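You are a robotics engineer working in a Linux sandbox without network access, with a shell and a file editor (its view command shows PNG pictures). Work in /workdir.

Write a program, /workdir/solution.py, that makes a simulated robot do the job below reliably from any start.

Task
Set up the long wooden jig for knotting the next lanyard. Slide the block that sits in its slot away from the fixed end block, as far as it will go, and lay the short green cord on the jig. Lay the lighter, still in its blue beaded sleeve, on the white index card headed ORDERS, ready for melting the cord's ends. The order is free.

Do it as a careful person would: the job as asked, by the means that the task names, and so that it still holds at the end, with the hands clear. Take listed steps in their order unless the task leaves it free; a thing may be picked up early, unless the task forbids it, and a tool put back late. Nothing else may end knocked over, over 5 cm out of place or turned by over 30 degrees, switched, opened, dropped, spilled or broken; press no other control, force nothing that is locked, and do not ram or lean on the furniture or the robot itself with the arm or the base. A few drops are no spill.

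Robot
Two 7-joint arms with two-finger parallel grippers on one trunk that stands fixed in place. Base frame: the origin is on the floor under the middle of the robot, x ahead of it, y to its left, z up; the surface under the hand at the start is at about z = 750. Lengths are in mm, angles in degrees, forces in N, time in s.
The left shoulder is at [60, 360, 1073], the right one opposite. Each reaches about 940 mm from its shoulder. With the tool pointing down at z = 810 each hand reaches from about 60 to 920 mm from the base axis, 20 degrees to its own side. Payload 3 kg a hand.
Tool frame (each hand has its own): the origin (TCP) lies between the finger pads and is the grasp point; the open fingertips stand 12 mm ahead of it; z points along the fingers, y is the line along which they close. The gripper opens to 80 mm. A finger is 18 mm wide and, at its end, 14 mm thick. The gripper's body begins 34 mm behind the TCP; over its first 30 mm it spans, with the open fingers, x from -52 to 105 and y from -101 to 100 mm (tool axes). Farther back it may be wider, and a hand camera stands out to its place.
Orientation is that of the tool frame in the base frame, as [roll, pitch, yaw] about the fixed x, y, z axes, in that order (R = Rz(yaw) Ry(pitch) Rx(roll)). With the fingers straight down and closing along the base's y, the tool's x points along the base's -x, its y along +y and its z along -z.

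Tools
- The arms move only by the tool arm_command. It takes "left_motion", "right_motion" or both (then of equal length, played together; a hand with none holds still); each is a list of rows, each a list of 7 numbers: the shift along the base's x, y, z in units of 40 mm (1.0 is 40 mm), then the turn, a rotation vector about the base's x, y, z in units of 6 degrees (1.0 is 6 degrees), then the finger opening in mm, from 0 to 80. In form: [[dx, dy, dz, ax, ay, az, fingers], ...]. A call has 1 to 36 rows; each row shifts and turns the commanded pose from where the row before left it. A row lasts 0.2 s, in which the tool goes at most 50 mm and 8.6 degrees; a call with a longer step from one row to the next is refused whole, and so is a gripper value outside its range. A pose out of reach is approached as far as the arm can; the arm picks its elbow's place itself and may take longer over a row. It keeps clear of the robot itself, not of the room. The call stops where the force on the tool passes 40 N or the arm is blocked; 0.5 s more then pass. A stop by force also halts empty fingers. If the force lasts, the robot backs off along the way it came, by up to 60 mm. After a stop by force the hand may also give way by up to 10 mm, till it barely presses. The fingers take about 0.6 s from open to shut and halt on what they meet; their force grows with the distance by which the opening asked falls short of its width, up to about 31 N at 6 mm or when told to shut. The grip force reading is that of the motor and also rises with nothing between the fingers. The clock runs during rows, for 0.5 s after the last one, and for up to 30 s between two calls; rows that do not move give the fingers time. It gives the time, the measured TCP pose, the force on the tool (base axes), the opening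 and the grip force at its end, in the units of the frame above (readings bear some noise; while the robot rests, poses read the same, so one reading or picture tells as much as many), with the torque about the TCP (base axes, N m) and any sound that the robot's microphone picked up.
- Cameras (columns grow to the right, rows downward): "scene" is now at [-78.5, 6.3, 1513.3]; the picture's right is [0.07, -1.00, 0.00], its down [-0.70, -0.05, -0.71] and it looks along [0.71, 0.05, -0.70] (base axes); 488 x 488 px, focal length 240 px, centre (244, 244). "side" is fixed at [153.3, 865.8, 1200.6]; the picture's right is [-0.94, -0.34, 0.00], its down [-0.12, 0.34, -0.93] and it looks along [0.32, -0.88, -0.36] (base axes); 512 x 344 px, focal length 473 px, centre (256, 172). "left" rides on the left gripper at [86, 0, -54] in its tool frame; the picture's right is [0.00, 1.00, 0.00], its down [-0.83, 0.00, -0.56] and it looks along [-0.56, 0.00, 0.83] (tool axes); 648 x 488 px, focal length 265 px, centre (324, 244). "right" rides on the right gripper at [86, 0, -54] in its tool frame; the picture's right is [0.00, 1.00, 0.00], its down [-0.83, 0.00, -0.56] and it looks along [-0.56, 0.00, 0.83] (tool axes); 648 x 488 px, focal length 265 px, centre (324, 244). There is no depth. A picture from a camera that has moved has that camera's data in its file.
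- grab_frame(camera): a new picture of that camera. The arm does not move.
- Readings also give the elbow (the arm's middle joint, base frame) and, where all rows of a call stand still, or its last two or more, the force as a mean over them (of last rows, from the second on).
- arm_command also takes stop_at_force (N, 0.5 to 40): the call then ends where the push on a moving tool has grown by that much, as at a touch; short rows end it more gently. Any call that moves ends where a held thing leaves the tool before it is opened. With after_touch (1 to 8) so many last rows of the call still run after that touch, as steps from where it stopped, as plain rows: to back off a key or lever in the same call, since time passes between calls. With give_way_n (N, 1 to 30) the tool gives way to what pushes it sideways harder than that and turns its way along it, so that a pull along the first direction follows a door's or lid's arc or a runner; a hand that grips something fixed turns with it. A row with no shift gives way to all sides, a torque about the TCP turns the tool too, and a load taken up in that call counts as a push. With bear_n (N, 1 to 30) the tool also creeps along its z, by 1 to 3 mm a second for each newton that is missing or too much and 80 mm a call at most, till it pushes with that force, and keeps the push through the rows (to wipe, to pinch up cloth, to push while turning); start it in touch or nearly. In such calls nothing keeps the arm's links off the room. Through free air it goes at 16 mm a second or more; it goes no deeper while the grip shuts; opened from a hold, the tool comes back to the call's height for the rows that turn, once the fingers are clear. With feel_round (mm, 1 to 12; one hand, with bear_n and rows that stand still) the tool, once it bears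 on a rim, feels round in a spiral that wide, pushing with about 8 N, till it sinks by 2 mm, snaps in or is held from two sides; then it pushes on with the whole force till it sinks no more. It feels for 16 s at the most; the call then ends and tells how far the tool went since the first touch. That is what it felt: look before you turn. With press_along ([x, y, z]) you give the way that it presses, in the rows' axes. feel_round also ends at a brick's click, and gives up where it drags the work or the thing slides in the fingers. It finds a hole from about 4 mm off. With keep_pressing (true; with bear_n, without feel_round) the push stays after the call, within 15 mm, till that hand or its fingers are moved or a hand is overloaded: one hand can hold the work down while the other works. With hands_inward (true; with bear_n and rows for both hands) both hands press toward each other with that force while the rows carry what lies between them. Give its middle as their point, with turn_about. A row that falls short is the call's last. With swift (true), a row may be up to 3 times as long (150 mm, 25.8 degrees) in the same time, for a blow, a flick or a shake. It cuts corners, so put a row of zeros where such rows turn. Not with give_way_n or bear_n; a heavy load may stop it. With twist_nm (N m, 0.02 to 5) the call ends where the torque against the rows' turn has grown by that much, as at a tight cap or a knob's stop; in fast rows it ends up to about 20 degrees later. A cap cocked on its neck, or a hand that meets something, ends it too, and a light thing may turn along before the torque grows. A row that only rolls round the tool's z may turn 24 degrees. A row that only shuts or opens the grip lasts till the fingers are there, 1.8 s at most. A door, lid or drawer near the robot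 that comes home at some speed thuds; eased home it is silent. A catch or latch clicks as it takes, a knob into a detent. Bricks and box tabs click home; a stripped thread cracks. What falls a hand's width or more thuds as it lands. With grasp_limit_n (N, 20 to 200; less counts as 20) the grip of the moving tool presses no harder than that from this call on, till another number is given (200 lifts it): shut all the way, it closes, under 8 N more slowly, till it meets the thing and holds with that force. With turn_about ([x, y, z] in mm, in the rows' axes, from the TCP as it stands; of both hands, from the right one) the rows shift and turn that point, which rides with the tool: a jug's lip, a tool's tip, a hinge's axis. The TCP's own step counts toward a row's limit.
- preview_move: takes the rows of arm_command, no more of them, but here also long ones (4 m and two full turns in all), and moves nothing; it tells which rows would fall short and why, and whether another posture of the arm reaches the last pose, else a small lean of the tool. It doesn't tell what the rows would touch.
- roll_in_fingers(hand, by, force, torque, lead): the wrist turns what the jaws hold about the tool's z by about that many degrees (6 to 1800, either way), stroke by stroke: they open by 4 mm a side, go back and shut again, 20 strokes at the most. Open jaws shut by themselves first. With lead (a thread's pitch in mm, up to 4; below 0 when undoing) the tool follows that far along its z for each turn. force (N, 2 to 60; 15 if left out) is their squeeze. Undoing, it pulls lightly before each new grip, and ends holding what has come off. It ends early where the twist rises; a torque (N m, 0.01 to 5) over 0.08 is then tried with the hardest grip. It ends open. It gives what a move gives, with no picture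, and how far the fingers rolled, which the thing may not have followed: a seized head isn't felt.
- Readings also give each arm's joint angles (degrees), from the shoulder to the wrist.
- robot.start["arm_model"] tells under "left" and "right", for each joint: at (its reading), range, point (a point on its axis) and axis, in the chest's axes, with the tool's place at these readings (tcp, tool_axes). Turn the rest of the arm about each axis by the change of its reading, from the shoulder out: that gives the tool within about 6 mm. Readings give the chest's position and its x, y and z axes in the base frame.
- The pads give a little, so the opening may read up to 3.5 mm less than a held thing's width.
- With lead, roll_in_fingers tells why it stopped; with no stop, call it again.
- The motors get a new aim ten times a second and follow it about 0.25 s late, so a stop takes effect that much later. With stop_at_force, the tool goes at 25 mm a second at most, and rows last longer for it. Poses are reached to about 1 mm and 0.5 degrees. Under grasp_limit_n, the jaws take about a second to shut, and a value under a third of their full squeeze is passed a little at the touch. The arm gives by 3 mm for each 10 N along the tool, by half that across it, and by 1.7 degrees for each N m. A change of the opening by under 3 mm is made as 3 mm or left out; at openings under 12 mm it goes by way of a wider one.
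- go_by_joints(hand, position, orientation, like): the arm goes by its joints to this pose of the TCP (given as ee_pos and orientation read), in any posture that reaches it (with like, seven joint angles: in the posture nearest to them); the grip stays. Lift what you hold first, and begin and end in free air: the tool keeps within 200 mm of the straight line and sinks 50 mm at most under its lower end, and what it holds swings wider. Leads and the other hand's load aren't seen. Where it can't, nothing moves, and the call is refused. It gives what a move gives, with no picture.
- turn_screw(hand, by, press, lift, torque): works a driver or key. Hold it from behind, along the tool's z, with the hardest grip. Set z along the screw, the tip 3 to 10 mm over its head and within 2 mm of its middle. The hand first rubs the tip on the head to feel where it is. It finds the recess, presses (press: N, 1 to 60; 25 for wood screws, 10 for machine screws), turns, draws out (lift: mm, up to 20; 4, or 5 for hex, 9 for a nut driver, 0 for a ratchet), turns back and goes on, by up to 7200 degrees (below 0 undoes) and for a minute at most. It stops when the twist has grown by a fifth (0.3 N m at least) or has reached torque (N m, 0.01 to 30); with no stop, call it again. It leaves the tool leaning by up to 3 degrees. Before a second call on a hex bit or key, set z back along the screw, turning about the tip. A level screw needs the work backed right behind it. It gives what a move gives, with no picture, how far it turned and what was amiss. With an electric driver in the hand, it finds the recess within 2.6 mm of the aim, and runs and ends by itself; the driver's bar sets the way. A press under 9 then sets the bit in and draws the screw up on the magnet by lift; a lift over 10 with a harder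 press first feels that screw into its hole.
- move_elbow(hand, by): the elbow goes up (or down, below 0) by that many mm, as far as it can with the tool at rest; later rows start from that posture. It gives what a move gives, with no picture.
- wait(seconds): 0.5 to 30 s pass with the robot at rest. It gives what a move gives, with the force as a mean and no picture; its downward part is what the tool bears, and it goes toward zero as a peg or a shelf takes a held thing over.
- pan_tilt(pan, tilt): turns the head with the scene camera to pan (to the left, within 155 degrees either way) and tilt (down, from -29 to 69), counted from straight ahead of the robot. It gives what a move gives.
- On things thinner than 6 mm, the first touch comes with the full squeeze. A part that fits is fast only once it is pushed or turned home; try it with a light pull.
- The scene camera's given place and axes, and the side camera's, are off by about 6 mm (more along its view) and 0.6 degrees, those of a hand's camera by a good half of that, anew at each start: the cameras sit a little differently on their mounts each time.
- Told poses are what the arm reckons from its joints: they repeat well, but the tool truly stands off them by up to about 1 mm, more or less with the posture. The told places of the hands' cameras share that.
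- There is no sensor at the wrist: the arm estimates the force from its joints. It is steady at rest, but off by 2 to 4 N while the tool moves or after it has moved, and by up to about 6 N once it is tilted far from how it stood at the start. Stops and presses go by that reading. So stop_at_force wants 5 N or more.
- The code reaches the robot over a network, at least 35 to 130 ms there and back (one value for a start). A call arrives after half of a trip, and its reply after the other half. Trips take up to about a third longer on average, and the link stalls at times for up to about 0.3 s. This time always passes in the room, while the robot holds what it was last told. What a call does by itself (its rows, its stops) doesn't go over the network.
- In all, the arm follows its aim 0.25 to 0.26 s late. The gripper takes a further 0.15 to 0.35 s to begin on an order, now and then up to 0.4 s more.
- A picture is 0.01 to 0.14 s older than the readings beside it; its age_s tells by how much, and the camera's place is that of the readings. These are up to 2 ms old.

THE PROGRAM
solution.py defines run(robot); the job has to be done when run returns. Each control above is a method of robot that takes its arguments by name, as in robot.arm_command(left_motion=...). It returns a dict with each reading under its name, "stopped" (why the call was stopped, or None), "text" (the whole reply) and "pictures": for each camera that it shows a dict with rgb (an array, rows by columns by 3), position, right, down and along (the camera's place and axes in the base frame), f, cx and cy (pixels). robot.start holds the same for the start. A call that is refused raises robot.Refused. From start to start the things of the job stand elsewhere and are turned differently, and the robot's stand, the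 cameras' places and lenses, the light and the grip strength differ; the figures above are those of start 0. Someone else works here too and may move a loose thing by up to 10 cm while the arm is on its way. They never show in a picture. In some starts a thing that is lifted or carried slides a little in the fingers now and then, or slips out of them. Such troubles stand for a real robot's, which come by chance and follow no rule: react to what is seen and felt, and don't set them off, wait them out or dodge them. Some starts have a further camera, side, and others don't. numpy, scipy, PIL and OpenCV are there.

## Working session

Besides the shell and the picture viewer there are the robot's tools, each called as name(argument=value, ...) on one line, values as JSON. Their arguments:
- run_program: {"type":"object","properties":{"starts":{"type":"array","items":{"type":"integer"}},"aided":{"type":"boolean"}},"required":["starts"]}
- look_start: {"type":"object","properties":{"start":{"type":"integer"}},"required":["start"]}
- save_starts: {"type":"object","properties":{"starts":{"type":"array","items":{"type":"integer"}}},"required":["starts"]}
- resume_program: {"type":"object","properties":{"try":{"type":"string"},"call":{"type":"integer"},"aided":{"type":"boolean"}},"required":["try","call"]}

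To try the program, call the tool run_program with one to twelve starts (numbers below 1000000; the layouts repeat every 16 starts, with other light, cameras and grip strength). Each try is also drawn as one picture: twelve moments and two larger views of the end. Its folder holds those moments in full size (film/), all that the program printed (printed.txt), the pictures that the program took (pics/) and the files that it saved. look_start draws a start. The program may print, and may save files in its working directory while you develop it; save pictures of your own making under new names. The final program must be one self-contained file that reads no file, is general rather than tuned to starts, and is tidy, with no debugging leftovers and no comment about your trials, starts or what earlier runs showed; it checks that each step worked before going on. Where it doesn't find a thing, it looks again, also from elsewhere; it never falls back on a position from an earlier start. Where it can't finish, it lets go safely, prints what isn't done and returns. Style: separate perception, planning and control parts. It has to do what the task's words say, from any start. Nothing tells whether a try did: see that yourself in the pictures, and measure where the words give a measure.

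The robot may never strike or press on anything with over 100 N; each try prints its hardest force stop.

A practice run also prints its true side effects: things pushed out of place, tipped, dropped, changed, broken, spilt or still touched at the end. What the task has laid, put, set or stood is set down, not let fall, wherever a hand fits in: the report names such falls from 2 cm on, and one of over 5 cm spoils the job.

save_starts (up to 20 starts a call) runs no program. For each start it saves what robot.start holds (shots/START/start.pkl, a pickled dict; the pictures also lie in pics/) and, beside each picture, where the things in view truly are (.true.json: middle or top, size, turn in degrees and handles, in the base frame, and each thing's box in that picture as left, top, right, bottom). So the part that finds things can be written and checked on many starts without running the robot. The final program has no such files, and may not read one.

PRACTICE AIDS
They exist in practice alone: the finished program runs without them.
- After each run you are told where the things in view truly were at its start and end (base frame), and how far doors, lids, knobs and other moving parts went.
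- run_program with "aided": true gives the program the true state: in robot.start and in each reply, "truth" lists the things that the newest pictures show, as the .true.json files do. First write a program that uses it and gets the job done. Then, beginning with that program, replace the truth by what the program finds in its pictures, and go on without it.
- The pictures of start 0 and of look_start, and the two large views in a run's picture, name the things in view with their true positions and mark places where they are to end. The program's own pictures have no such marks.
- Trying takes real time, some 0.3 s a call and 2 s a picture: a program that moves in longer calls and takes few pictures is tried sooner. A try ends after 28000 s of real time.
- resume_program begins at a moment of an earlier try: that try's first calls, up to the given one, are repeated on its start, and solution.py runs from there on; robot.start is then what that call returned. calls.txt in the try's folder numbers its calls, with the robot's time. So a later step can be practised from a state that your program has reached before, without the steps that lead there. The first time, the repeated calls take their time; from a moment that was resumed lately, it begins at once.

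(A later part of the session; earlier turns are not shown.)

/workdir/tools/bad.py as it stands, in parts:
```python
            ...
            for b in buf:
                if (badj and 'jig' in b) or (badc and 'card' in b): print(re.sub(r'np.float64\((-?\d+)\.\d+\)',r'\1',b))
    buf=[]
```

run_program(starts=[112,99,102,104,105,106,107,108,109,110,111])

```text
start 112: the program ran to its end; ended at 371 s after 151 calls; force stops 0; side effects: none; picture: runs/012_start112/film.png
truly, at the start (base frame, mm): lighter middle [829.0, -47.0, 758.0], turned 130.0 degrees; index card middle [641.0, 308.0, 751.0], turned 121.0 degrees; sliding block middle [463.0, -86.0, 780.0], slid to 0.0 (shut 0.0, open 102.0); paracord offcut middle [632.0, 49.0, 752.0]; bracelet jig middle [466.0, -72.0, 780.0], turned -136.0 degrees; paracord middle [753.0, -115.0, 753.0]; paracord middle [730.0, 353.0, 753.0]; shaker lid middle [777.0, 435.0, 831.0], turned -52.0 degrees; pepper dial middle [776.0, 436.0, 830.0], turned to 90.0 degrees (shut 0.0, open 90.0); shaker lid middle [806.0, 398.0, 831.0], turned -70.0 degrees; salt dial middle [807.0, 398.0, 830.0], turned to 0.0 degrees (shut 0.0, open 90.0); pepper shaker middle [777.0, 435.0, 791.0], turned -52.0 degrees; salt shaker middle [806.0, 398.0, 791.0], turned -70.0 degrees; beaded sleeve middle [825.0, -51.0, 758.0], turned 130.0 degrees; left sunglasses arm middle [846.0, 226.0, 773.0], turned to -0.0 degrees (shut 0.0, open 82.0); candle lid middle [900.0, -200.0, 791.0], turned -90.0 degrees
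truly, at the end (base frame, mm): lighter middle [829.0, -47.0, 758.0], turned 130.0 degrees; index card middle [641.0, 308.0, 751.0], turned 121.0 degrees; sliding block middle [385.0, -162.0, 780.0], slid to 101.6 (shut 0.0, open 102.0); paracord offcut middle [454.0, -63.0, 768.0]; bracelet jig middle [461.0, -76.0, 780.0], turned -136.0 degrees; black plunger middle [724.0, -472.0, 756.0], slid to -0.0 (shut 0.0, open 4.0); cord lock middle [735.0, -469.0, 756.0], turned -75.0 degrees; paracord middle [730.0, 353.0, 753.0]; pepper shaker middle [777.0, 435.0, 791.0], turned -52.0 degrees; shaker lid middle [806.0, 398.0, 831.0], turned -70.0 degrees; salt dial middle [807.0, 398.0, 830.0], turned to 0.0 degrees (shut 0.0, open 90.0); salt shaker middle [806.0, 398.0, 791.0], turned -70.0 degrees
truly, parts that move: sliding block slides from 0 (shut) to 102 (open) mm: 0 at the start, 0 to 101.6 on the way, 101.6 at the end; pepper dial turns from 0 (shut) to 90 (open) degrees: 90 at the start, 90 to 90 on the way, 90 at the end; salt dial turns from 0 (shut) to 90 (open) degrees: 0 at the start, 0 to 0 on the way, 0 at the end; left sunglasses arm turns from 0 (shut) to 82 (open) degrees: -0 at the start, -0 to -0 on the way, -0 at the end; right sunglasses arm turns from 0 (shut) to 90 (open) degrees: 0 at the start, 0 to 0 on the way, 0 at the end; gas lever slides from 0 (shut) to 3 (open) mm: -0 at the start, -0 to -0 on the way, -0 at the end; spark wheel turns from 0 (shut) to 360 (open) degrees: 0 at the start, 0 to 0 on the way, 0 at the end; black plunger slides from 0 (shut) to 4 (open) mm: -0 at the start, -0 to -0 on the way, -0 at the end
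Setback: a hand fell short of its aim
Setback: a hand fell short of its aim
Setback: a hand fell short of its aim
Setback: a hand fell short of its aim
Setback: a hand fell short of its aim
Setback: a hand fell short of its aim
Not done: the lighter is not laid on the card

start 99: the program ran to its end; ended at 292 s after 208 calls; force stops 0; side effects: none; picture: runs/012_start99/film.png
truly, at the start (base frame, mm): lighter middle [829.0, 3.0, 758.0], turned 130.0 degrees; index card middle [621.0, 354.0, 751.0], turned -41.0 degrees; sliding block middle [392.0, 140.0, 780.0], slid to 0.0 (shut 0.0, open 102.0); paracord offcut middle [632.0, 99.0, 752.0]; bracelet jig middle [399.0, 127.0, 780.0], turned 86.0 degrees; black plunger middle [724.0, -422.0, 756.0], slid to -0.0 (shut 0.0, open 4.0); cord lock middle [735.0, -419.0, 756.0], turned -75.0 degrees; paracord middle [730.0, 403.0, 753.0]; shaker lid middle [777.0, 485.0, 831.0], turned -52.0 degrees; pepper dial middle [776.0, 486.0, 830.0], turned to 90.0 degrees (shut 0.0, open 90.0)
truly, at the end (base frame, mm): lighter middle [625.0, 349.0, 761.0], turned 50.0 degrees; index card middle [621.0, 354.0, 751.0], turned -41.0 degrees; sliding block middle [399.0, 245.0, 780.0], slid to 101.4 (shut 0.0, open 102.0); paracord offcut middle [413.0, 141.0, 768.0]; bracelet jig middle [400.0, 130.0, 780.0], turned 86.0 degrees; beaded sleeve middle [621.0, 352.0, 761.0], turned 50.0 degrees; black plunger middle [724.0, -422.0, 756.0], slid to -0.0 (shut 0.0, open 4.0); paracord middle [730.0, 403.0, 753.0]; cord lock middle [735.0, -419.0, 756.0], turned -75.0 degrees; shaker lid middle [777.0, 485.0, 831.0], turned -52.0 degrees; pepper dial middle [776.0, 486.0, 830.0], turned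 to 90.0 degrees (shut 0.0, open 90.0); pepper shaker middle [777.0, 485.0, 791.0], turned -52.0 degrees; shaker lid middle [806.0, 448.0, 831.0], turned -70.0 degrees; salt dial middle [807.0, 448.0, 830.0], turned to 0.0 degrees (shut 0.0, open 90.0); salt shaker middle [806.0, 448.0, 791.0], turned -70.0 degrees
truly, parts that move: sliding block slides from 0 (shut) to 102 (open) mm: 0 at the start, 0 to 101.4 on the way, 101.4 at the end; black plunger slides from 0 (shut) to 4 (open) mm: -0 at the start, -0 to -0 on the way, -0 at the end; pepper dial turns from 0 (shut) to 90 (open) degrees: 90 at the start, 90 to 90 on the way, 90 at the end; salt dial turns from 0 (shut) to 90 (open) degrees: 0 at the start, 0 to 0 on the way, 0 at the end; left sunglasses arm turns from 0 (shut) to 82 (open) degrees: -0 at the start, -0 to -0 on the way, -0 at the end; right sunglasses arm turns from 0 (shut) to 90 (open) degrees: 0 at the start, 0 to 0 on the way, 0 at the end; gas lever slides from 0 (shut) to 3 (open) mm: -0 at the start, -0 to -0 on the way, -0 at the end; spark wheel turns from 0 (shut) to 360 (open) degrees: 0 at the start, 0 to 0 on the way, 0 at the end
Setback: no way was found to carry the lighter
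Setback: no way was found to carry the lighter
Setback: no way was found to carry the lighter
Done.

start 102: the program ran to its end; ended at 200 s after 89 calls; force stops 0; side effects: none; picture: runs/012_start102/film.png
truly, at the start (base frame, mm): index card middle [596.0, 390.0, 751.0], turned 87.0 degrees; sliding block middle [373.0, -38.0, 780.0], slid to 0.0 (shut 0.0, open 102.0); paracord offcut middle [582.0, 49.0, 752.0]; bracelet jig middle [365.0, -26.0, 780.0], turned -88.0 degrees; shaker lid middle [727.0, 435.0, 831.0], turned -52.0 degrees; pepper dial middle [726.0, 436.0, 830.0], turned to 90.0 degrees (shut 0.0, open 90.0); shaker lid middle [756.0, 398.0, 831.0], turned -70.0 degrees; salt dial middle [757.0, 398.0, 830.0], turned to 0.0 degrees (shut 0.0, open 90.0); paracord middle [680.0, 353.0, 753.0]; pepper shaker middle [727.0, 435.0, 791.0], turned -52.0 degrees; salt shaker middle [756.0, 398.0, 791.0], turned -70.0 degrees; paracord middle [703.0, -115.0, 753.0]; left sunglasses arm middle [796.0, 226.0, 773.0], turned to -0.0 degrees (shut 0.0, open 82.0); beaded sleeve middle [775.0, -51.0, 758.0], turned 130.0 degrees; candle lid middle [850.0, -200.0, 791.0], turned -90.0 degrees; candle tin middle [850.0, -200.0, 771.0], turned -90.0 degrees
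truly, at the end (base frame, mm): lighter middle [610.0, 392.0, 761.0], turned 162.0 degrees; index card middle [596.0, 390.0, 751.0], turned 87.0 degrees; sliding block middle [377.0, -145.0, 780.0], slid to 101.3 (shut 0.0, open 102.0); paracord offcut middle [352.0, -38.0, 768.0]; bracelet jig middle [364.0, -31.0, 780.0], turned -88.0 degrees; beaded sleeve middle [608.0, 387.0, 761.0], turned 162.0 degrees; spark wheel middle [618.0, 427.0, 761.0], turned to 0.0 degrees (shut 0.0, open 360.0); shaker lid middle [727.0, 435.0, 831.0], turned -52.0 degrees; pepper dial middle [726.0, 436.0, 830.0], turned to 90.0 degrees (shut 0.0, open 90.0); black plunger middle [674.0, -472.0, 756.0], slid to -0.0 (shut 0.0, open 4.0); cord lock middle [685.0, -469.0, 756.0], turned -75.0 degrees; paracord middle [680.0, 353.0, 753.0]; pepper shaker middle [727.0, 435.0, 791.0], turned -52.0 degrees; shaker lid middle [756.0, 398.0, 831.0], turned -70.0 degrees; salt dial middle [757.0, 398.0, 830.0], turned to 0.0 degrees (shut 0.0, open 90.0); salt shaker middle [756.0, 398.0, 791.0], turned -70.0 degrees
truly, parts that move: sliding block slides from 0 (shut) to 102 (open) mm: 0 at the start, 0 to 101.3 on the way, 101.3 at the end; pepper dial turns from 0 (shut) to 90 (open) degrees: 90 at the start, 90 to 90 on the way, 90 at the end; salt dial turns from 0 (shut) to 90 (open) degrees: 0 at the start, 0 to 0 on the way, 0 at the end; left sunglasses arm turns from 0 (shut) to 82 (open) degrees: -0 at the start, -0 to -0 on the way, -0 at the end; right sunglasses arm turns from 0 (shut) to 90 (open) degrees: 0 at the start, 0 to 0 on the way, 0 at the end; gas lever slides from 0 (shut) to 3 (open) mm: -0 at the start, -0 to -0 on the way, -0 at the end; spark wheel turns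 from 0 (shut) to 360 (open) degrees: 0 at the start, 0 to 0 on the way, 0 at the end; black plunger slides from 0 (shut) to 4 (open) mm: -0 at the start, -0 to -0 on the way, -0 at the end
Done.

start 104: the program ran to its end; ended at 198 s after 89 calls; force stops 0; side effects: none; picture: runs/012_start104/film.png
truly, at the start (base frame, mm): index card middle [644.0, 314.0, 751.0], turned 69.0 degrees; sliding block middle [512.0, -156.0, 780.0], slid to 0.0 (shut 0.0, open 102.0); paracord offcut middle [632.0, -1.0, 752.0]; bracelet jig middle [521.0, -168.0, 780.0], turned 95.0 degrees; shaker lid middle [806.0, 348.0, 831.0], turned -70.0 degrees; salt dial middle [807.0, 348.0, 830.0], turned to 0.0 degrees (shut 0.0, open 90.0); shaker lid middle [777.0, 385.0, 831.0], turned -52.0 degrees; pepper dial middle [776.0, 386.0, 830.0], turned to 90.0 degrees (shut 0.0, open 90.0); paracord middle [730.0, 303.0, 753.0]; left sunglasses arm middle [846.0, 176.0, 773.0], turned to -0.0 degrees (shut 0.0, open 82.0); salt shaker middle [806.0, 348.0, 791.0], turned -70.0 degrees; pepper shaker middle [777.0, 385.0, 791.0], turned -52.0 degrees; paracord middle [753.0, -165.0, 753.0]; right sunglasses arm middle [861.0, 56.0, 773.0], turned to 0.0 degrees (shut 0.0, open 90.0); bottle cap middle [1002.0, 60.0, 950.0], turned -80.0 degrees; bottle cap middle [983.0, -17.0, 950.0], turned -110.0 degrees
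truly, at the end (base frame, mm): lighter middle [647.0, 319.0, 761.0], turned 158.0 degrees; index card middle [644.0, 314.0, 751.0], turned 69.0 degrees; sliding block middle [500.0, -50.0, 780.0], slid to 101.6 (shut 0.0, open 102.0); paracord offcut middle [531.0, -153.0, 768.0]; bracelet jig middle [519.0, -163.0, 780.0], turned 96.0 degrees; beaded sleeve middle [645.0, 314.0, 761.0], turned 158.0 degrees; shaker lid middle [777.0, 385.0, 831.0], turned -52.0 degrees; pepper dial middle [776.0, 386.0, 830.0], turned to 90.0 degrees (shut 0.0, open 90.0); black plunger middle [724.0, -522.0, 756.0], slid to -0.0 (shut 0.0, open 4.0); cord lock middle [735.0, -519.0, 756.0], turned -75.0 degrees; paracord middle [730.0, 303.0, 753.0]; pepper shaker middle [777.0, 385.0, 791.0], turned -52.0 degrees; shaker lid middle [806.0, 348.0, 831.0], turned -70.0 degrees; salt dial middle [807.0, 348.0, 830.0], turned to 0.0 degrees (shut 0.0, open 90.0); paracord offcut middle [666.0, 676.0, 752.0]; salt shaker middle [806.0, 348.0, 791.0], turned -70.0 degrees
truly, parts that move: sliding block slides from 0 (shut) to 102 (open) mm: 0 at the start, 0 to 101.6 on the way, 101.6 at the end; salt dial turns from 0 (shut) to 90 (open) degrees: 0 at the start, 0 to 0 on the way, 0 at the end; pepper dial turns from 0 (shut) to 90 (open) degrees: 90 at the start, 90 to 90 on the way, 90 at the end; left sunglasses arm turns from 0 (shut) to 82 (open) degrees: -0 at the start, -0 to -0 on the way, -0 at the end; right sunglasses arm turns from 0 (shut) to 90 (open) degrees: 0 at the start, 0 to 0 on the way, 0 at the end; black plunger slides from 0 (shut) to 4 (open) mm: -0 at the start, -0 to -0 on the way, -0 at the end; gas lever slides from 0 (shut) to 3 (open) mm: -0 at the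 start, -0 to -0 on the way, -0 at the end; spark wheel turns from 0 (shut) to 360 (open) degrees: 0 at the start, 0 to 0 on the way, 0 at the end
Done.

start 105: the program ran to its end; ended at 215 s after 90 calls; force stops 0; side effects: none; picture: runs/012_start105/film.png
truly, at the start (base frame, mm): lighter middle [829.0, -47.0, 758.0], turned 130.0 degrees; index card middle [627.0, 362.0, 751.0], turned 6.0 degrees; sliding block middle [505.0, 6.0, 780.0], slid to 0.0 (shut 0.0, open 102.0); paracord offcut middle [632.0, 49.0, 752.0]; bracelet jig middle [500.0, 20.0, 780.0], turned -101.0 degrees; paracord middle [730.0, 353.0, 753.0]; shaker lid middle [777.0, 435.0, 831.0], turned -52.0 degrees; pepper dial middle [776.0, 436.0, 830.0], turned to 90.0 degrees (shut 0.0, open 90.0); shaker lid middle [806.0, 398.0, 831.0], turned -70.0 degrees; salt dial middle [807.0, 398.0, 830.0], turned to 0.0 degrees (shut 0.0, open 90.0); paracord middle [753.0, -115.0, 753.0]; pepper shaker middle [777.0, 435.0, 791.0], turned -52.0 degrees; salt shaker middle [806.0, 398.0, 791.0], turned -70.0 degrees; left sunglasses arm middle [846.0, 226.0, 773.0], turned to -0.0 degrees (shut 0.0, open 82.0); candle lid middle [900.0, -200.0, 791.0], turned -90.0 degrees; beaded sleeve middle [825.0, -51.0, 758.0], turned 130.0 degrees
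truly, at the end (base frame, mm): lighter middle [633.0, 361.0, 761.0], turned 96.0 degrees; index card middle [627.0, 362.0, 751.0], turned 6.0 degrees; sliding block middle [486.0, -98.0, 780.0], slid to 101.4 (shut 0.0, open 102.0); paracord offcut middle [485.0, 11.0, 768.0]; bracelet jig middle [499.0, 15.0, 780.0], turned -101.0 degrees; beaded sleeve middle [627.0, 361.0, 761.0], turned 96.0 degrees; spark wheel middle [668.0, 368.0, 761.0], turned to -0.0 degrees (shut 0.0, open 360.0); black plunger middle [724.0, -472.0, 756.0], slid to -0.0 (shut 0.0, open 4.0); shaker lid middle [777.0, 435.0, 831.0], turned -52.0 degrees; pepper dial middle [776.0, 436.0, 830.0], turned to 90.0 degrees (shut 0.0, open 90.0); paracord middle [730.0, 353.0, 753.0]; cord lock middle [735.0, -469.0, 756.0], turned -75.0 degrees; pepper shaker middle [777.0, 435.0, 791.0], turned -52.0 degrees; shaker lid middle [806.0, 398.0, 831.0], turned -70.0 degrees; salt dial middle [807.0, 398.0, 830.0], turned to 0.0 degrees (shut 0.0, open 90.0); salt shaker middle [806.0, 398.0, 791.0], turned -70.0 degrees
truly, parts that move: sliding block slides from 0 (shut) to 102 (open) mm: 0 at the start, 0 to 101.4 on the way, 101.4 at the end; pepper dial turns from 0 (shut) to 90 (open) degrees: 90 at the start, 90 to 90 on the way, 90 at the end; salt dial turns from 0 (shut) to 90 (open) degrees: 0 at the start, 0 to 0 on the way, 0 at the end; left sunglasses arm turns from 0 (shut) to 82 (open) degrees: -0 at the start, -0 to -0 on the way, -0 at the end; right sunglasses arm turns from 0 (shut) to 90 (open) degrees: 0 at the start, 0 to 0 on the way, 0 at the end; gas lever slides from 0 (shut) to 3 (open) mm: -0 at the start, -0 to -0 on the way, -0 at the end; spark wheel turns from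 0 (shut) to 360 (open) degrees: 0 at the start, 0 to 0 on the way, -0 at the end; black plunger slides from 0 (shut) to 4 (open) mm: -0 at the start, -0 to -0 on the way, -0 at the end
Done.

start 106: the program ran to its end; ended at 216 s after 91 calls; force stops 0; side effects: none; picture: runs/012_start106/film.png
truly, at the start (base frame, mm): index card middle [631.0, 421.0, 751.0], turned 42.0 degrees; sliding block middle [463.0, -73.0, 780.0], slid to 0.0 (shut 0.0, open 102.0); paracord offcut middle [632.0, 49.0, 752.0]; bracelet jig middle [460.0, -59.0, 780.0], turned -110.0 degrees; paracord middle [730.0, 353.0, 753.0]; shaker lid middle [777.0, 435.0, 831.0], turned -52.0 degrees; shaker lid middle [806.0, 398.0, 831.0], turned -70.0 degrees; pepper dial middle [776.0, 436.0, 830.0], turned to 90.0 degrees (shut 0.0, open 90.0); salt dial middle [807.0, 398.0, 830.0], turned to 0.0 degrees (shut 0.0, open 90.0); pepper shaker middle [777.0, 435.0, 791.0], turned -52.0 degrees; salt shaker middle [806.0, 398.0, 791.0], turned -70.0 degrees; left sunglasses arm middle [846.0, 226.0, 773.0], turned to -0.0 degrees (shut 0.0, open 82.0); paracord middle [753.0, -115.0, 753.0]; right sunglasses arm middle [861.0, 106.0, 773.0], turned to 0.0 degrees (shut 0.0, open 90.0); sunglasses middle [920.0, 176.0, 771.0], turned -82.0 degrees; beaded sleeve middle [825.0, -51.0, 758.0], turned 130.0 degrees
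truly, at the end (base frame, mm): lighter middle [635.0, 424.0, 761.0], turned 133.0 degrees; index card middle [631.0, 421.0, 751.0], turned 42.0 degrees; sliding block middle [428.0, -175.0, 780.0], slid to 101.6 (shut 0.0, open 102.0); paracord offcut middle [445.0, -67.0, 768.0]; bracelet jig middle [459.0, -65.0, 780.0], turned -110.0 degrees; beaded sleeve middle [630.0, 421.0, 761.0], turned 133.0 degrees; spark wheel middle [659.0, 451.0, 761.0], turned to 0.0 degrees (shut 0.0, open 360.0); black plunger middle [724.0, -472.0, 756.0], slid to -0.0 (shut 0.0, open 4.0); shaker lid middle [777.0, 435.0, 831.0], turned -52.0 degrees; pepper dial middle [776.0, 436.0, 830.0], turned to 90.0 degrees (shut 0.0, open 90.0); paracord middle [730.0, 353.0, 753.0]; cord lock middle [735.0, -469.0, 756.0], turned -75.0 degrees; pepper shaker middle [777.0, 435.0, 791.0], turned -52.0 degrees; shaker lid middle [806.0, 398.0, 831.0], turned -70.0 degrees; salt dial middle [807.0, 398.0, 830.0], turned to 0.0 degrees (shut 0.0, open 90.0); salt shaker middle [806.0, 398.0, 791.0], turned -70.0 degrees
truly, parts that move: sliding block slides from 0 (shut) to 102 (open) mm: 0 at the start, 0 to 101.6 on the way, 101.6 at the end; pepper dial turns from 0 (shut) to 90 (open) degrees: 90 at the start, 90 to 90 on the way, 90 at the end; salt dial turns from 0 (shut) to 90 (open) degrees: 0 at the start, 0 to 0 on the way, 0 at the end; left sunglasses arm turns from 0 (shut) to 82 (open) degrees: -0 at the start, -0 to -0 on the way, -0 at the end; right sunglasses arm turns from 0 (shut) to 90 (open) degrees: 0 at the start, 0 to 0 on the way, 0 at the end; gas lever slides from 0 (shut) to 3 (open) mm: -0 at the start, -0 to -0 on the way, -0 at the end; spark wheel turns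 from 0 (shut) to 360 (open) degrees: 0 at the start, 0 to 0 on the way, 0 at the end; black plunger slides from 0 (shut) to 4 (open) mm: -0 at the start, -0 to -0 on the way, -0 at the end
Done.

start 107: the program ran to its end; ended at 256 s after 275 calls; force stops 0; side effects: none; picture: runs/012_start107/film.png
truly, at the start (base frame, mm): lighter middle [829.0, 3.0, 758.0], turned 130.0 degrees; index card middle [632.0, 380.0, 751.0], turned -54.0 degrees; sliding block middle [487.0, -24.0, 780.0], slid to 0.0 (shut 0.0, open 102.0); paracord offcut middle [632.0, 99.0, 752.0]; bracelet jig middle [496.0, -36.0, 780.0], turned 93.0 degrees; paracord middle [753.0, -65.0, 753.0]; paracord middle [730.0, 403.0, 753.0]; shaker lid middle [777.0, 485.0, 831.0], turned -52.0 degrees; black plunger middle [724.0, -422.0, 756.0], slid to -0.0 (shut 0.0, open 4.0); left sunglasses arm middle [846.0, 276.0, 773.0], turned to -0.0 degrees (shut 0.0, open 82.0); cord lock middle [735.0, -419.0, 756.0], turned -75.0 degrees; candle lid middle [900.0, -150.0, 791.0], turned -90.0 degrees
truly, at the end (base frame, mm): lighter middle [829.0, 3.0, 758.0], turned 130.0 degrees; index card middle [632.0, 380.0, 751.0], turned -54.0 degrees; sliding block middle [481.0, 81.0, 780.0], slid to 101.5 (shut 0.0, open 102.0); paracord offcut middle [508.0, -24.0, 768.0]; bracelet jig middle [495.0, -32.0, 780.0], turned 93.0 degrees; black plunger middle [724.0, -422.0, 756.0], slid to -0.0 (shut 0.0, open 4.0); paracord middle [730.0, 403.0, 753.0]; cord lock middle [735.0, -419.0, 756.0], turned -75.0 degrees; shaker lid middle [777.0, 485.0, 831.0], turned -52.0 degrees; pepper dial middle [776.0, 486.0, 830.0], turned to 90.0 degrees (shut 0.0, open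 90.0); pepper shaker middle [777.0, 485.0, 791.0], turned -52.0 degrees; shaker lid middle [806.0, 448.0, 831.0], turned -70.0 degrees; salt dial middle [807.0, 448.0, 830.0], turned to 0.0 degrees (shut 0.0, open 90.0); salt shaker middle [806.0, 448.0, 791.0], turned -70.0 degrees
truly, parts that move: sliding block slides from 0 (shut) to 102 (open) mm: 0 at the start, 0 to 101.5 on the way, 101.5 at the end; black plunger slides from 0 (shut) to 4 (open) mm: -0 at the start, -0 to -0 on the way, -0 at the end; left sunglasses arm turns from 0 (shut) to 82 (open) degrees: -0 at the start, -0 to -0 on the way, -0 at the end; right sunglasses arm turns from 0 (shut) to 90 (open) degrees: 0 at the start, 0 to 0 on the way, 0 at the end; salt dial turns from 0 (shut) to 90 (open) degrees: 0 at the start, 0 to 0 on the way, 0 at the end; pepper dial turns from 0 (shut) to 90 (open) degrees: 90 at the start, 90 to 90 on the way, 90 at the end; gas lever slides from 0 (shut) to 3 (open) mm: -0 at the start, -0 to -0 on the way, -0 at the end; spark wheel turns from 0 (shut) to 360 (open) degrees: 0 at the start, 0 to 0 on the way, 0 at the end
Setback: no way was found to carry the lighter
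Setback: no way was found to carry the lighter
Setback: no way was found to carry the lighter
Setback: no way was found to carry the lighter
Setback: no way was found to carry the lighter
Setback: no way was found to carry the lighter
Not done: the lighter is not laid on the card

start 108: the program ran to its end; ended at 248 s after 276 calls; force stops 0; side effects: none; picture: runs/012_start108/film.png
truly, at the start (base frame, mm): index card middle [656.0, 322.0, 751.0], turned 84.0 degrees; sliding block middle [484.0, -76.0, 780.0], slid to 0.0 (shut 0.0, open 102.0); paracord offcut middle [632.0, 99.0, 752.0]; bracelet jig middle [492.0, -89.0, 780.0], turned 88.0 degrees; black plunger middle [724.0, -422.0, 756.0], slid to -0.0 (shut 0.0, open 4.0); cord lock middle [735.0, -419.0, 756.0], turned -75.0 degrees; paracord middle [730.0, 403.0, 753.0]; shaker lid middle [777.0, 485.0, 831.0], turned -52.0 degrees; pepper dial middle [776.0, 486.0, 830.0], turned to 90.0 degrees (shut 0.0, open 90.0); shaker lid middle [806.0, 448.0, 831.0], turned -70.0 degrees; salt dial middle [807.0, 448.0, 830.0], turned to 0.0 degrees (shut 0.0, open 90.0); paracord middle [753.0, -65.0, 753.0]; pepper shaker middle [777.0, 485.0, 791.0], turned -52.0 degrees; candle lid middle [900.0, -150.0, 791.0], turned -90.0 degrees; salt shaker middle [806.0, 448.0, 791.0], turned -70.0 degrees; left sunglasses arm middle [846.0, 276.0, 773.0], turned to -0.0 degrees (shut 0.0, open 82.0)
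truly, at the end (base frame, mm): lighter middle [829.0, 3.0, 758.0], turned 130.0 degrees; index card middle [656.0, 322.0, 751.0], turned 84.0 degrees; sliding block middle [488.0, 30.0, 780.0], slid to 101.6 (shut 0.0, open 102.0); paracord offcut middle [505.0, -79.0, 768.0]; bracelet jig middle [492.0, -85.0, 780.0], turned 88.0 degrees; black plunger middle [724.0, -422.0, 756.0], slid to -0.0 (shut 0.0, open 4.0); paracord middle [730.0, 403.0, 753.0]; cord lock middle [735.0, -419.0, 756.0], turned -75.0 degrees; shaker lid middle [777.0, 485.0, 831.0], turned -52.0 degrees; pepper dial middle [776.0, 486.0, 830.0], turned to 90.0 degrees (shut 0.0, open 90.0); pepper shaker middle [777.0, 485.0, 791.0], turned -52.0 degrees; shaker lid middle [806.0, 448.0, 831.0], turned -70.0 degrees; salt shaker middle [806.0, 448.0, 791.0], turned -70.0 degrees
truly, parts that move: sliding block slides from 0 (shut) to 102 (open) mm: 0 at the start, 0 to 101.6 on the way, 101.6 at the end; black plunger slides from 0 (shut) to 4 (open) mm: -0 at the start, -0 to -0 on the way, -0 at the end; pepper dial turns from 0 (shut) to 90 (open) degrees: 90 at the start, 90 to 90 on the way, 90 at the end; salt dial turns from 0 (shut) to 90 (open) degrees: 0 at the start, 0 to 0 on the way, 0 at the end; left sunglasses arm turns from 0 (shut) to 82 (open) degrees: -0 at the start, -0 to -0 on the way, -0 at the end; right sunglasses arm turns from 0 (shut) to 90 (open) degrees: 0 at the start, 0 to 0 on the way, 0 at the end; gas lever slides from 0 (shut) to 3 (open) mm: -0 at the start, -0 to -0 on the way, -0 at the end; spark wheel turns from 0 (shut) to 360 (open) degrees: 0 at the start, 0 to 0 on the way, 0 at the end
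Setback: no way was found to carry the lighter
Setback: no way was found to carry the lighter
Setback: no way was found to carry the lighter
Setback: no way was found to carry the lighter
Setback: no way was found to carry the lighter
Setback: no way was found to carry the lighter
Not done: the lighter is not laid on the card

start 109: the program ran to its end; ended at 157 s after 68 calls; force stops 0; side effects: none; picture: runs/012_start109/film.png
truly, at the start (base frame, mm): lighter middle [779.0, -97.0, 758.0], turned 130.0 degrees; index card middle [573.0, 240.0, 751.0], turned 136.0 degrees; sliding block middle [381.0, -74.0, 780.0], slid to 0.0 (shut 0.0, open 102.0); paracord offcut middle [582.0, -1.0, 752.0]; bracelet jig middle [394.0, -81.0, 780.0], turned 120.0 degrees; shaker lid middle [727.0, 385.0, 831.0], turned -52.0 degrees; pepper dial middle [726.0, 386.0, 830.0], turned to 90.0 degrees (shut 0.0, open 90.0); shaker lid middle [756.0, 348.0, 831.0], turned -70.0 degrees; salt dial middle [757.0, 348.0, 830.0], turned to 0.0 degrees (shut 0.0, open 90.0); paracord middle [680.0, 303.0, 753.0]; pepper shaker middle [727.0, 385.0, 791.0], turned -52.0 degrees; salt shaker middle [756.0, 348.0, 791.0], turned -70.0 degrees; left sunglasses arm middle [796.0, 176.0, 773.0], turned to -0.0 degrees (shut 0.0, open 82.0); paracord middle [703.0, -165.0, 753.0]; right sunglasses arm middle [811.0, 56.0, 773.0], turned to 0.0 degrees (shut 0.0, open 90.0); sunglasses middle [870.0, 126.0, 771.0], turned -82.0 degrees
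truly, at the end (base frame, mm): lighter middle [575.0, 235.0, 761.0], turned 47.0 degrees; index card middle [573.0, 240.0, 751.0], turned 136.0 degrees; sliding block middle [328.0, 18.0, 780.0], slid to 101.5 (shut 0.0, open 102.0); paracord offcut middle [397.0, -60.0, 768.0]; bracelet jig middle [392.0, -77.0, 780.0], turned 120.0 degrees; beaded sleeve middle [571.0, 239.0, 761.0], turned 47.0 degrees; shaker lid middle [727.0, 385.0, 831.0], turned -52.0 degrees; black plunger middle [674.0, -522.0, 756.0], slid to -0.0 (shut 0.0, open 4.0); cord lock middle [685.0, -519.0, 756.0], turned -75.0 degrees; paracord middle [680.0, 303.0, 753.0]; pepper shaker middle [727.0, 385.0, 791.0], turned -52.0 degrees; shaker lid middle [756.0, 348.0, 831.0], turned -70.0 degrees; salt dial middle [757.0, 348.0, 830.0], turned to 0.0 degrees (shut 0.0, open 90.0); salt shaker middle [756.0, 348.0, 791.0], turned -70.0 degrees; paracord offcut middle [616.0, 676.0, 752.0]; paracord middle [703.0, -165.0, 753.0]
truly, parts that move: sliding block slides from 0 (shut) to 102 (open) mm: 0 at the start, 0 to 101.6 on the way, 101.5 at the end; pepper dial turns from 0 (shut) to 90 (open) degrees: 90 at the start, 90 to 90 on the way, 90 at the end; salt dial turns from 0 (shut) to 90 (open) degrees: 0 at the start, 0 to 0 on the way, 0 at the end; left sunglasses arm turns from 0 (shut) to 82 (open) degrees: -0 at the start, -0 to -0 on the way, -0 at the end; right sunglasses arm turns from 0 (shut) to 90 (open) degrees: 0 at the start, 0 to 0 on the way, 0 at the end; spark wheel turns from 0 (shut) to 360 (open) degrees: 0 at the start, 0 to 0 on the way, -0 at the end; gas lever slides from 0 (shut) to 3 (open) mm: -0 at the start, -0 to -0 on the way, -0 at the end; black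 plunger slides from 0 (shut) to 4 (open) mm: -0 at the start, -0 to -0 on the way, -0 at the end
Done.

start 110: the program ran to its end; ended at 205 s after 89 calls; force stops 0; side effects: none; picture: runs/012_start110/film.png
truly, at the start (base frame, mm): lighter middle [829.0, -47.0, 758.0], turned 130.0 degrees; index card middle [633.0, 334.0, 751.0], turned -20.0 degrees; sliding block middle [487.0, 51.0, 780.0], slid to 0.0 (shut 0.0, open 102.0); paracord offcut middle [632.0, 49.0, 752.0]; bracelet jig middle [481.0, 65.0, 780.0], turned -99.0 degrees; paracord middle [753.0, -115.0, 753.0]; paracord middle [730.0, 353.0, 753.0]; shaker lid middle [777.0, 435.0, 831.0], turned -52.0 degrees; pepper dial middle [776.0, 436.0, 830.0], turned to 90.0 degrees (shut 0.0, open 90.0); candle lid middle [900.0, -200.0, 791.0], turned -90.0 degrees; shaker lid middle [806.0, 398.0, 831.0], turned -70.0 degrees; salt dial middle [807.0, 398.0, 830.0], turned to 0.0 degrees (shut 0.0, open 90.0); black plunger middle [724.0, -472.0, 756.0], slid to -0.0 (shut 0.0, open 4.0); cord lock middle [735.0, -469.0, 756.0], turned -75.0 degrees; pepper shaker middle [777.0, 435.0, 791.0], turned -52.0 degrees; candle tin middle [900.0, -200.0, 771.0], turned -90.0 degrees
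truly, at the end (base frame, mm): lighter middle [637.0, 332.0, 761.0], turned 71.0 degrees; index card middle [633.0, 334.0, 751.0], turned -20.0 degrees; sliding block middle [470.0, -54.0, 780.0], slid to 101.5 (shut 0.0, open 102.0); paracord offcut middle [464.0, 54.0, 768.0]; bracelet jig middle [479.0, 60.0, 780.0], turned -99.0 degrees; beaded sleeve middle [632.0, 334.0, 761.0], turned 71.0 degrees; black plunger middle [724.0, -472.0, 756.0], slid to -0.0 (shut 0.0, open 4.0); shaker lid middle [777.0, 435.0, 831.0], turned -52.0 degrees; pepper dial middle [776.0, 436.0, 830.0], turned to 90.0 degrees (shut 0.0, open 90.0); paracord middle [730.0, 353.0, 753.0]; cord lock middle [735.0, -469.0, 756.0], turned -75.0 degrees; pepper shaker middle [777.0, 435.0, 791.0], turned -52.0 degrees; shaker lid middle [806.0, 398.0, 831.0], turned -70.0 degrees; salt dial middle [807.0, 398.0, 830.0], turned to 0.0 degrees (shut 0.0, open 90.0); salt shaker middle [806.0, 398.0, 791.0], turned -70.0 degrees
truly, parts that move: sliding block slides from 0 (shut) to 102 (open) mm: 0 at the start, 0 to 101.5 on the way, 101.5 at the end; pepper dial turns from 0 (shut) to 90 (open) degrees: 90 at the start, 90 to 90 on the way, 90 at the end; salt dial turns from 0 (shut) to 90 (open) degrees: 0 at the start, 0 to 0 on the way, 0 at the end; black plunger slides from 0 (shut) to 4 (open) mm: -0 at the start, -0 to -0 on the way, -0 at the end; left sunglasses arm turns from 0 (shut) to 82 (open) degrees: -0 at the start, -0 to -0 on the way, -0 at the end; right sunglasses arm turns from 0 (shut) to 90 (open) degrees: 0 at the start, 0 to 0 on the way, 0 at the end; gas lever slides from 0 (shut) to 3 (open) mm: -0 at the start, -0 to -0 on the way, -0 at the end; spark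 wheel turns from 0 (shut) to 360 (open) degrees: 0 at the start, 0 to 0 on the way, -0 at the end
Done.

start 111: the program ran to its end; ended at 226 s after 93 calls; force stops 0; side effects: none; picture: runs/012_start111/film.png
truly, at the start (base frame, mm): index card middle [656.0, 330.0, 751.0], turned 94.0 degrees; sliding block middle [401.0, 89.0, 780.0], slid to 0.0 (shut 0.0, open 102.0); paracord offcut middle [632.0, -1.0, 752.0]; bracelet jig middle [393.0, 102.0, 780.0], turned -91.0 degrees; shaker lid middle [777.0, 385.0, 831.0], turned -52.0 degrees; pepper dial middle [776.0, 386.0, 830.0], turned to 90.0 degrees (shut 0.0, open 90.0); paracord middle [730.0, 303.0, 753.0]; shaker lid middle [806.0, 348.0, 831.0], turned -70.0 degrees; salt dial middle [807.0, 348.0, 830.0], turned to 0.0 degrees (shut 0.0, open 90.0); paracord middle [753.0, -165.0, 753.0]; pepper shaker middle [777.0, 385.0, 791.0], turned -52.0 degrees; salt shaker middle [806.0, 348.0, 791.0], turned -70.0 degrees
truly, at the end (base frame, mm): lighter middle [658.0, 334.0, 761.0], turned 169.0 degrees; index card middle [656.0, 330.0, 751.0], turned 94.0 degrees; sliding block middle [399.0, -16.0, 780.0], slid to 100.9 (shut 0.0, open 102.0); paracord offcut middle [381.0, 93.0, 768.0]; bracelet jig middle [393.0, 98.0, 780.0], turned -91.0 degrees; spark wheel middle [662.0, 370.0, 761.0], turned to -0.0 degrees (shut 0.0, open 360.0); beaded sleeve middle [657.0, 328.0, 761.0], turned 169.0 degrees; shaker lid middle [777.0, 385.0, 831.0], turned -52.0 degrees; pepper dial middle [776.0, 386.0, 830.0], turned to 90.0 degrees (shut 0.0, open 90.0); black plunger middle [724.0, -522.0, 756.0], slid to -0.0 (shut 0.0, open 4.0); cord lock middle [735.0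, -519.0, 756.0], turned -75.0 degrees; paracord middle [730.0, 303.0, 753.0]; pepper shaker middle [777.0, 385.0, 791.0], turned -52.0 degrees; shaker lid middle [806.0, 348.0, 831.0], turned -70.0 degrees; salt dial middle [807.0, 348.0, 830.0], turned to 0.0 degrees (shut 0.0, open 90.0); paracord offcut middle [666.0, 676.0, 752.0]
truly, parts that move: sliding block slides from 0 (shut) to 102 (open) mm: 0 at the start, 0 to 100.9 on the way, 100.9 at the end; pepper dial turns from 0 (shut) to 90 (open) degrees: 90 at the start, 90 to 90 on the way, 90 at the end; salt dial turns from 0 (shut) to 90 (open) degrees: 0 at the start, 0 to 0 on the way, 0 at the end; left sunglasses arm turns from 0 (shut) to 82 (open) degrees: -0 at the start, -0 to -0 on the way, -0 at the end; right sunglasses arm turns from 0 (shut) to 90 (open) degrees: 0 at the start, 0 to 0 on the way, 0 at the end; black plunger slides from 0 (shut) to 4 (open) mm: -0 at the start, -0 to -0 on the way, -0 at the end; gas lever slides from 0 (shut) to 3 (open) mm: -0 at the start, -0 to -0 on the way, -0 at the end; spark wheel turns from 0 (shut) to 360 (open) degrees: 0 at the start, 0 to 0 on the way, -0 at the end
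Done.
```

```bash
cd /workdir && grep -n -A9 "LIGHTER PLAN" runs/012_start112/trace.txt | head -22 | cut -c1-330; echo; grep -n "PREVIEW" runs/012_start107/trace.txt | head -12 | cut -c1-300; echo; grep -E "PREVIEW|LIGHTER PLAN" runs/012_start99/trace.txt | tail -4 | cut -c1-420; echo;  grep -h "LIGHTER PLAN" runs/01[12]_*/trace.txt | sed 's/route=.*release=/ /' | cut -c1-250 | sed 's/position=array//g; s/np.float64//g' | grep -v "grasp=Pose((\[ *[567]" | sort | uniq | head -20; grep -h "CARD FROM" runs/01[12]_*/trace.txt | cut -c1-30 | sort | uniq -c | sort -rn | head -3
```

```text
34:LIGHTER PLAN Carry(hand='right', grasp=Pose(position=array([824.2, -49.6, 765.1]), yaw=222.0, lean=10), route=(Pose(position=array([824.2, -49.6, 797.1]), yaw=222.0, lean=10), Pose(position=array([640. , 160. , 797.1]), yaw=222.0, lean=10)), release=Pose(position=array([640. , 160. , 765.1]), yaw=222.0, lean=10), offset=0.0, 
35-128.3 right[46] [823.1, -49.9, 984.6] [180.0, -9.8, 36.2] F[0.3, -1.7, 0.6] w79.6  
36-130.9 right[46] [824.4, -49.1, 859.9] [180.0, -10.0, 42.4] F[-2.2, -1.5, 2.4] w79.6  
37-132.4 right[2] [825.7, -48.5, 840.5] [179.9, -9.5, 42.9] F[-1.2, -2.0, 0.8] w51.7  
38-133.2 right[2] [825.5, -48.2, 836.1] [179.9, -9.5, 42.9] F[-0.5, -2.1, 0.6] w51.7  
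39-134.0 right[2] [826.6, -47.4, 834.1] [179.9, -9.5, 42.9] F[0.9, -0.7, 2.7] w51.7  
40-Setback: a hand fell short of its aim
41-136.0 right[7] [825.9, -47.2, 984.9] [179.9, -9.6, 42.9] F[0.0, -0.6, 0.5] w51.7  
42-137.7 right[3] [826.0, -47.3, 985.2] [179.9, -9.6, 42.9] F[-0.9, 0.4, 1.1] w79.6  
43-142.3 right[20] [434.2, -47.9, 985.0] [179.8, -21.9, -45.5] F[0.3, -1.1, 1.6] w79.6  
--
48:LIGHTER PLAN Carry(hand='right', grasp=Pose(position=array([824.3, -49.6, 765.1]), yaw=222.0, lean=10), route=(Pose(position=array([824.3, -49.6, 797.1]), yaw=222.0, lean=10), Pose(position=array([640. , 160. , 797.1]), yaw=222.0, lean=10)), release=Pose(position=array([640. , 160. , 765.1]), yaw=222.0, lean=10), offset=0.0, 
49-169.0 right[46] [822.3, -49.6, 985.8] [179.8, -9.7, 35.9] F[-0.9, -0.5, 1.7] w79.6  
50-171.7 right[46] [823.8, -49.7, 860.1] [180.0, -9.9, 41.8] F[0.2, -1.2, 2.2] w79.6  
51-172.8 right[3] [826.7, -47.9, 837.5] [179.6, -9.3, 43.2] F[-1.1, -1.6, 2.8] w51.7  
52-173.7 right[2] [826.8, -47.7, 835.3] [179.7, -9.4, 43.2] F[-0.3, 0.6, 2.0] w51.7  
53-174.5 right[2] [826.7, -47.9, 833.3] [179.7, -9.4, 43.2] F[1.1, -1.1, 2.8] w51.7  
54-Setback: a hand fell short of its aim
55-176.6 right[7] [826.2, -47.7, 984.7] [179.7, -9.4, 43.2] F[-1.2, -0.5, 2.0] w51.7  
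56-178.2 right[3] [826.1, -47.2, 984.8] [179.7, -9.4, 43.2] F[-0.9, -0.3, 1.5] w79.6  
57-182.9 right[20] [433.5, -48.8, 984.7] [-179.7, -22.3, -45.8] F[1.1, -1.2, 2.5] w79.6  
--

32:PREVIEW 8 right hand would fall short: row 1, 2, 3 (row 1: the arm is stretched; short by 11.0 mm and 37.0 degrees; another posture of the arm reaches the last pose)
33:PREVIEW 8 right hand would fall short: row 1, 2, 3 (row 1: the arm is stretched; short by 11.0 mm and 37.0 degrees; another posture of the arm reaches the last pose)
34:PREVIEW 8 right hand would fall short: row 1, 2, 3 (row 1: the arm is stretched; short by 11.0 mm and 37.0 degrees; another posture of the arm reaches the last pose)
35:PREVIEW 8 right hand would fall short: row 1, 2, 3 (row 1: the arm is stretched; short by 11.0 mm and 37.0 degrees; another posture of the arm reaches the last pose)
36:PREVIEW 8 right hand would fall short: row 1, 2, 3 (row 1: the arm is stretched; short by 11.0 mm and 37.0 degrees; another posture of the arm reaches the last pose)
37:PREVIEW 8 right hand would fall short: row 1, 2, 3 (row 1: the arm is stretched; short by 11.0 mm and 37.0 degrees; another posture of the arm reaches the last pose)
38:PREVIEW 8 right hand would fall short: row 1, 2, 3 (row 1: the arm is stretched; short by 11.0 mm and 37.0 degrees; another posture of the arm reaches the last pose)
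39:PREVIEW 8 right hand would fall short: row 1, 2, 3 (row 1: the arm is stretched; short by 11.0 mm and 37.0 degrees; another posture of the arm reaches the last pose)
40:PREVIEW 8 right hand would fall short: row 1, 2, 3 (row 1: the arm is stretched; short by 11.0 mm and 37.0 degrees; another posture of the arm reaches the last pose)
41:PREVIEW 8 right hand would fall short: row 1, 2, 3 (row 1: the arm is stretched; short by 11.0 mm and 37.0 degrees; another posture of the arm reaches the last pose)
42:PREVIEW 8 right hand would fall short: row 1, 2, 3 (row 1: the arm is stretched; short by 11.0 mm and 37.0 degrees; another posture of the arm reaches the last pose)
43:PREVIEW 8 right hand would fall short: row 1, 2, 3 (row 1: the arm is stretched; short by 11.0 mm and 37.0 degrees; another posture of the arm reaches the last pose)

PREVIEW 8 right hand would fall short: row 1, 2, 3 (row 1: the arm is stretched; short by 11.0 mm and 39.0 degrees; another posture of the arm reaches the last pose)
PREVIEW 8 right hand would fall short: row 1, 2, 3 (row 1: the arm is stretched; short by 11.0 mm and 39.0 degrees; another posture of the arm reaches the last pose)
LIGHTER PLAN Carry(hand='right', grasp=Pose(position=array([822.9,  -1.4, 765.6]), yaw=224.0, lean=18), route=(Pose(position=array([822.9,  -1.4, 797.6]), yaw=224.00000000000003, lean=18), Pose(position=array([640. , 200. , 797.6]), yaw=224.00000000000003, lean=18)), release=Pose(position=array([640. , 200. , 765.6]), yaw=224.0, lean=18), offset=0.0, final=False)
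LIGHTER PLAN Carry(hand='left', grasp=Pose(position=array([638.4, 199.8, 764. ]), yaw=46.0, lean=0), route=(Pose(position=array([638.4, 199.8, 796. ]), yaw=45.99999999999997, lean=0), Pose(position=array([620.2, 353.1, 796. ]), yaw=-40.374787451839325, lean=0)), release=Pose(position=array([620.2, 353.1, 764. ]), yaw=319.6252125481606, lean=0), offset=0.0, final=True)

LIGHTER PLAN Carry(hand='right', grasp=Pose(([ 823.4, -100.3,  765.1]), yaw=42.0, lean=-10),  Pose(([660. , -40. , 765.1]), yaw=42.0, lean=-10), offset=0.0, final=False)
LIGHTER PLAN Carry(hand='right', grasp=Pose(([ 824.6, -101.2,  765.1]), yaw=220.0, lean=10),  Pose(([640. , 140. , 765.1]), yaw=220.0, lean=10), offset=0.0, final=False)
LIGHTER PLAN Carry(hand='right', grasp=Pose(([822.9,  -1.4, 765.6]), yaw=224.0, lean=18),  Pose(([640. , 200. , 765.6]), yaw=224.0, lean=18), offset=0.0, final=False)
LIGHTER PLAN Carry(hand='right', grasp=Pose(([823.3, -52.9, 765.1]), yaw=220.0, lean=10),  Pose(([560. , 160. , 765.1]), yaw=220.0, lean=10), offset=0.0, final=False)
LIGHTER PLAN Carry(hand='right', grasp=Pose(([823.8, -49.6, 765.1]), yaw=220.0, lean=10),  Pose(([640. , 140. , 765.1]), yaw=220.0, lean=10), offset=0.0, final=False)
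LIGHTER PLAN Carry(hand='right', grasp=Pose(([824.2, -49.5, 765.1]), yaw=222.0, lean=10),  Pose(([640. , 160. , 765.1]), yaw=222.0, lean=10), offset=0.0, final=False)
LIGHTER PLAN Carry(hand='right', grasp=Pose(([824.2, -49.6, 765.1]), yaw=222.0, lean=10),  Pose(([640. , 160. , 765.1]), yaw=222.0, lean=10), offset=0.0, final=False)
LIGHTER PLAN Carry(hand='right', grasp=Pose(([824.2, -49.8, 765.1]), yaw=220.0, lean=10),  Pose(([640. , 140. , 765.1]), yaw=220.0, lean=10), offset=0.0, final=False)
LIGHTER PLAN Carry(hand='right', grasp=Pose(([824.2, -49.8, 765.1]), yaw=222.0, lean=10),  Pose(([640. , 160. , 765.1]), yaw=222.0, lean=10), offset=0.0, final=False)
LIGHTER PLAN Carry(hand='right', grasp=Pose(([824.3, -49.3, 765.1]), yaw=222.0, lean=10),  Pose(([640. , 160. , 765.1]), yaw=222.0, lean=10), offset=0.0, final=False)
LIGHTER PLAN Carry(hand='right', grasp=Pose(([824.3, -49.6, 765.1]), yaw=222.0, lean=10),  Pose(([640. , 160. , 765.1]), yaw=222.0, lean=10), offset=0.0, final=False)
LIGHTER PLAN Carry(hand='right', grasp=Pose(([824.3, -50.1, 765.1]), yaw=220.0, lean=10),  Pose(([640. , 140. , 765.1]), yaw=220.0, lean=10), offset=0.0, final=False)
LIGHTER PLAN Carry(hand='right', grasp=Pose(([824.6, -50.5, 765.1]), yaw=220.0, lean=10),  Pose(([640. , 160. , 765.1]), yaw=220.0, lean=10), offset=0.0, final=False)
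LIGHTER PLAN Carry(hand='right', grasp=Pose(([825.1, -98.9, 765.1]), yaw=220.0, lean=10),  Pose(([640. , 140. , 765.1]), yaw=220.0, lean=10), offset=0.0, final=False)
LIGHTER PLAN Carry(hand='right', grasp=Pose(([825.7, -49.9, 765.1]), yaw=222.0, lean=10),  Pose(([640. , 160. , 765.1]), yaw=222.0, lean=10), offset=0.0, final=False)
      1 CARD FROM ABOVE Spot(x=657.307
      1 CARD FROM ABOVE Spot(x=650.785
      1 CARD FROM ABOVE Spot(x=643.162
```

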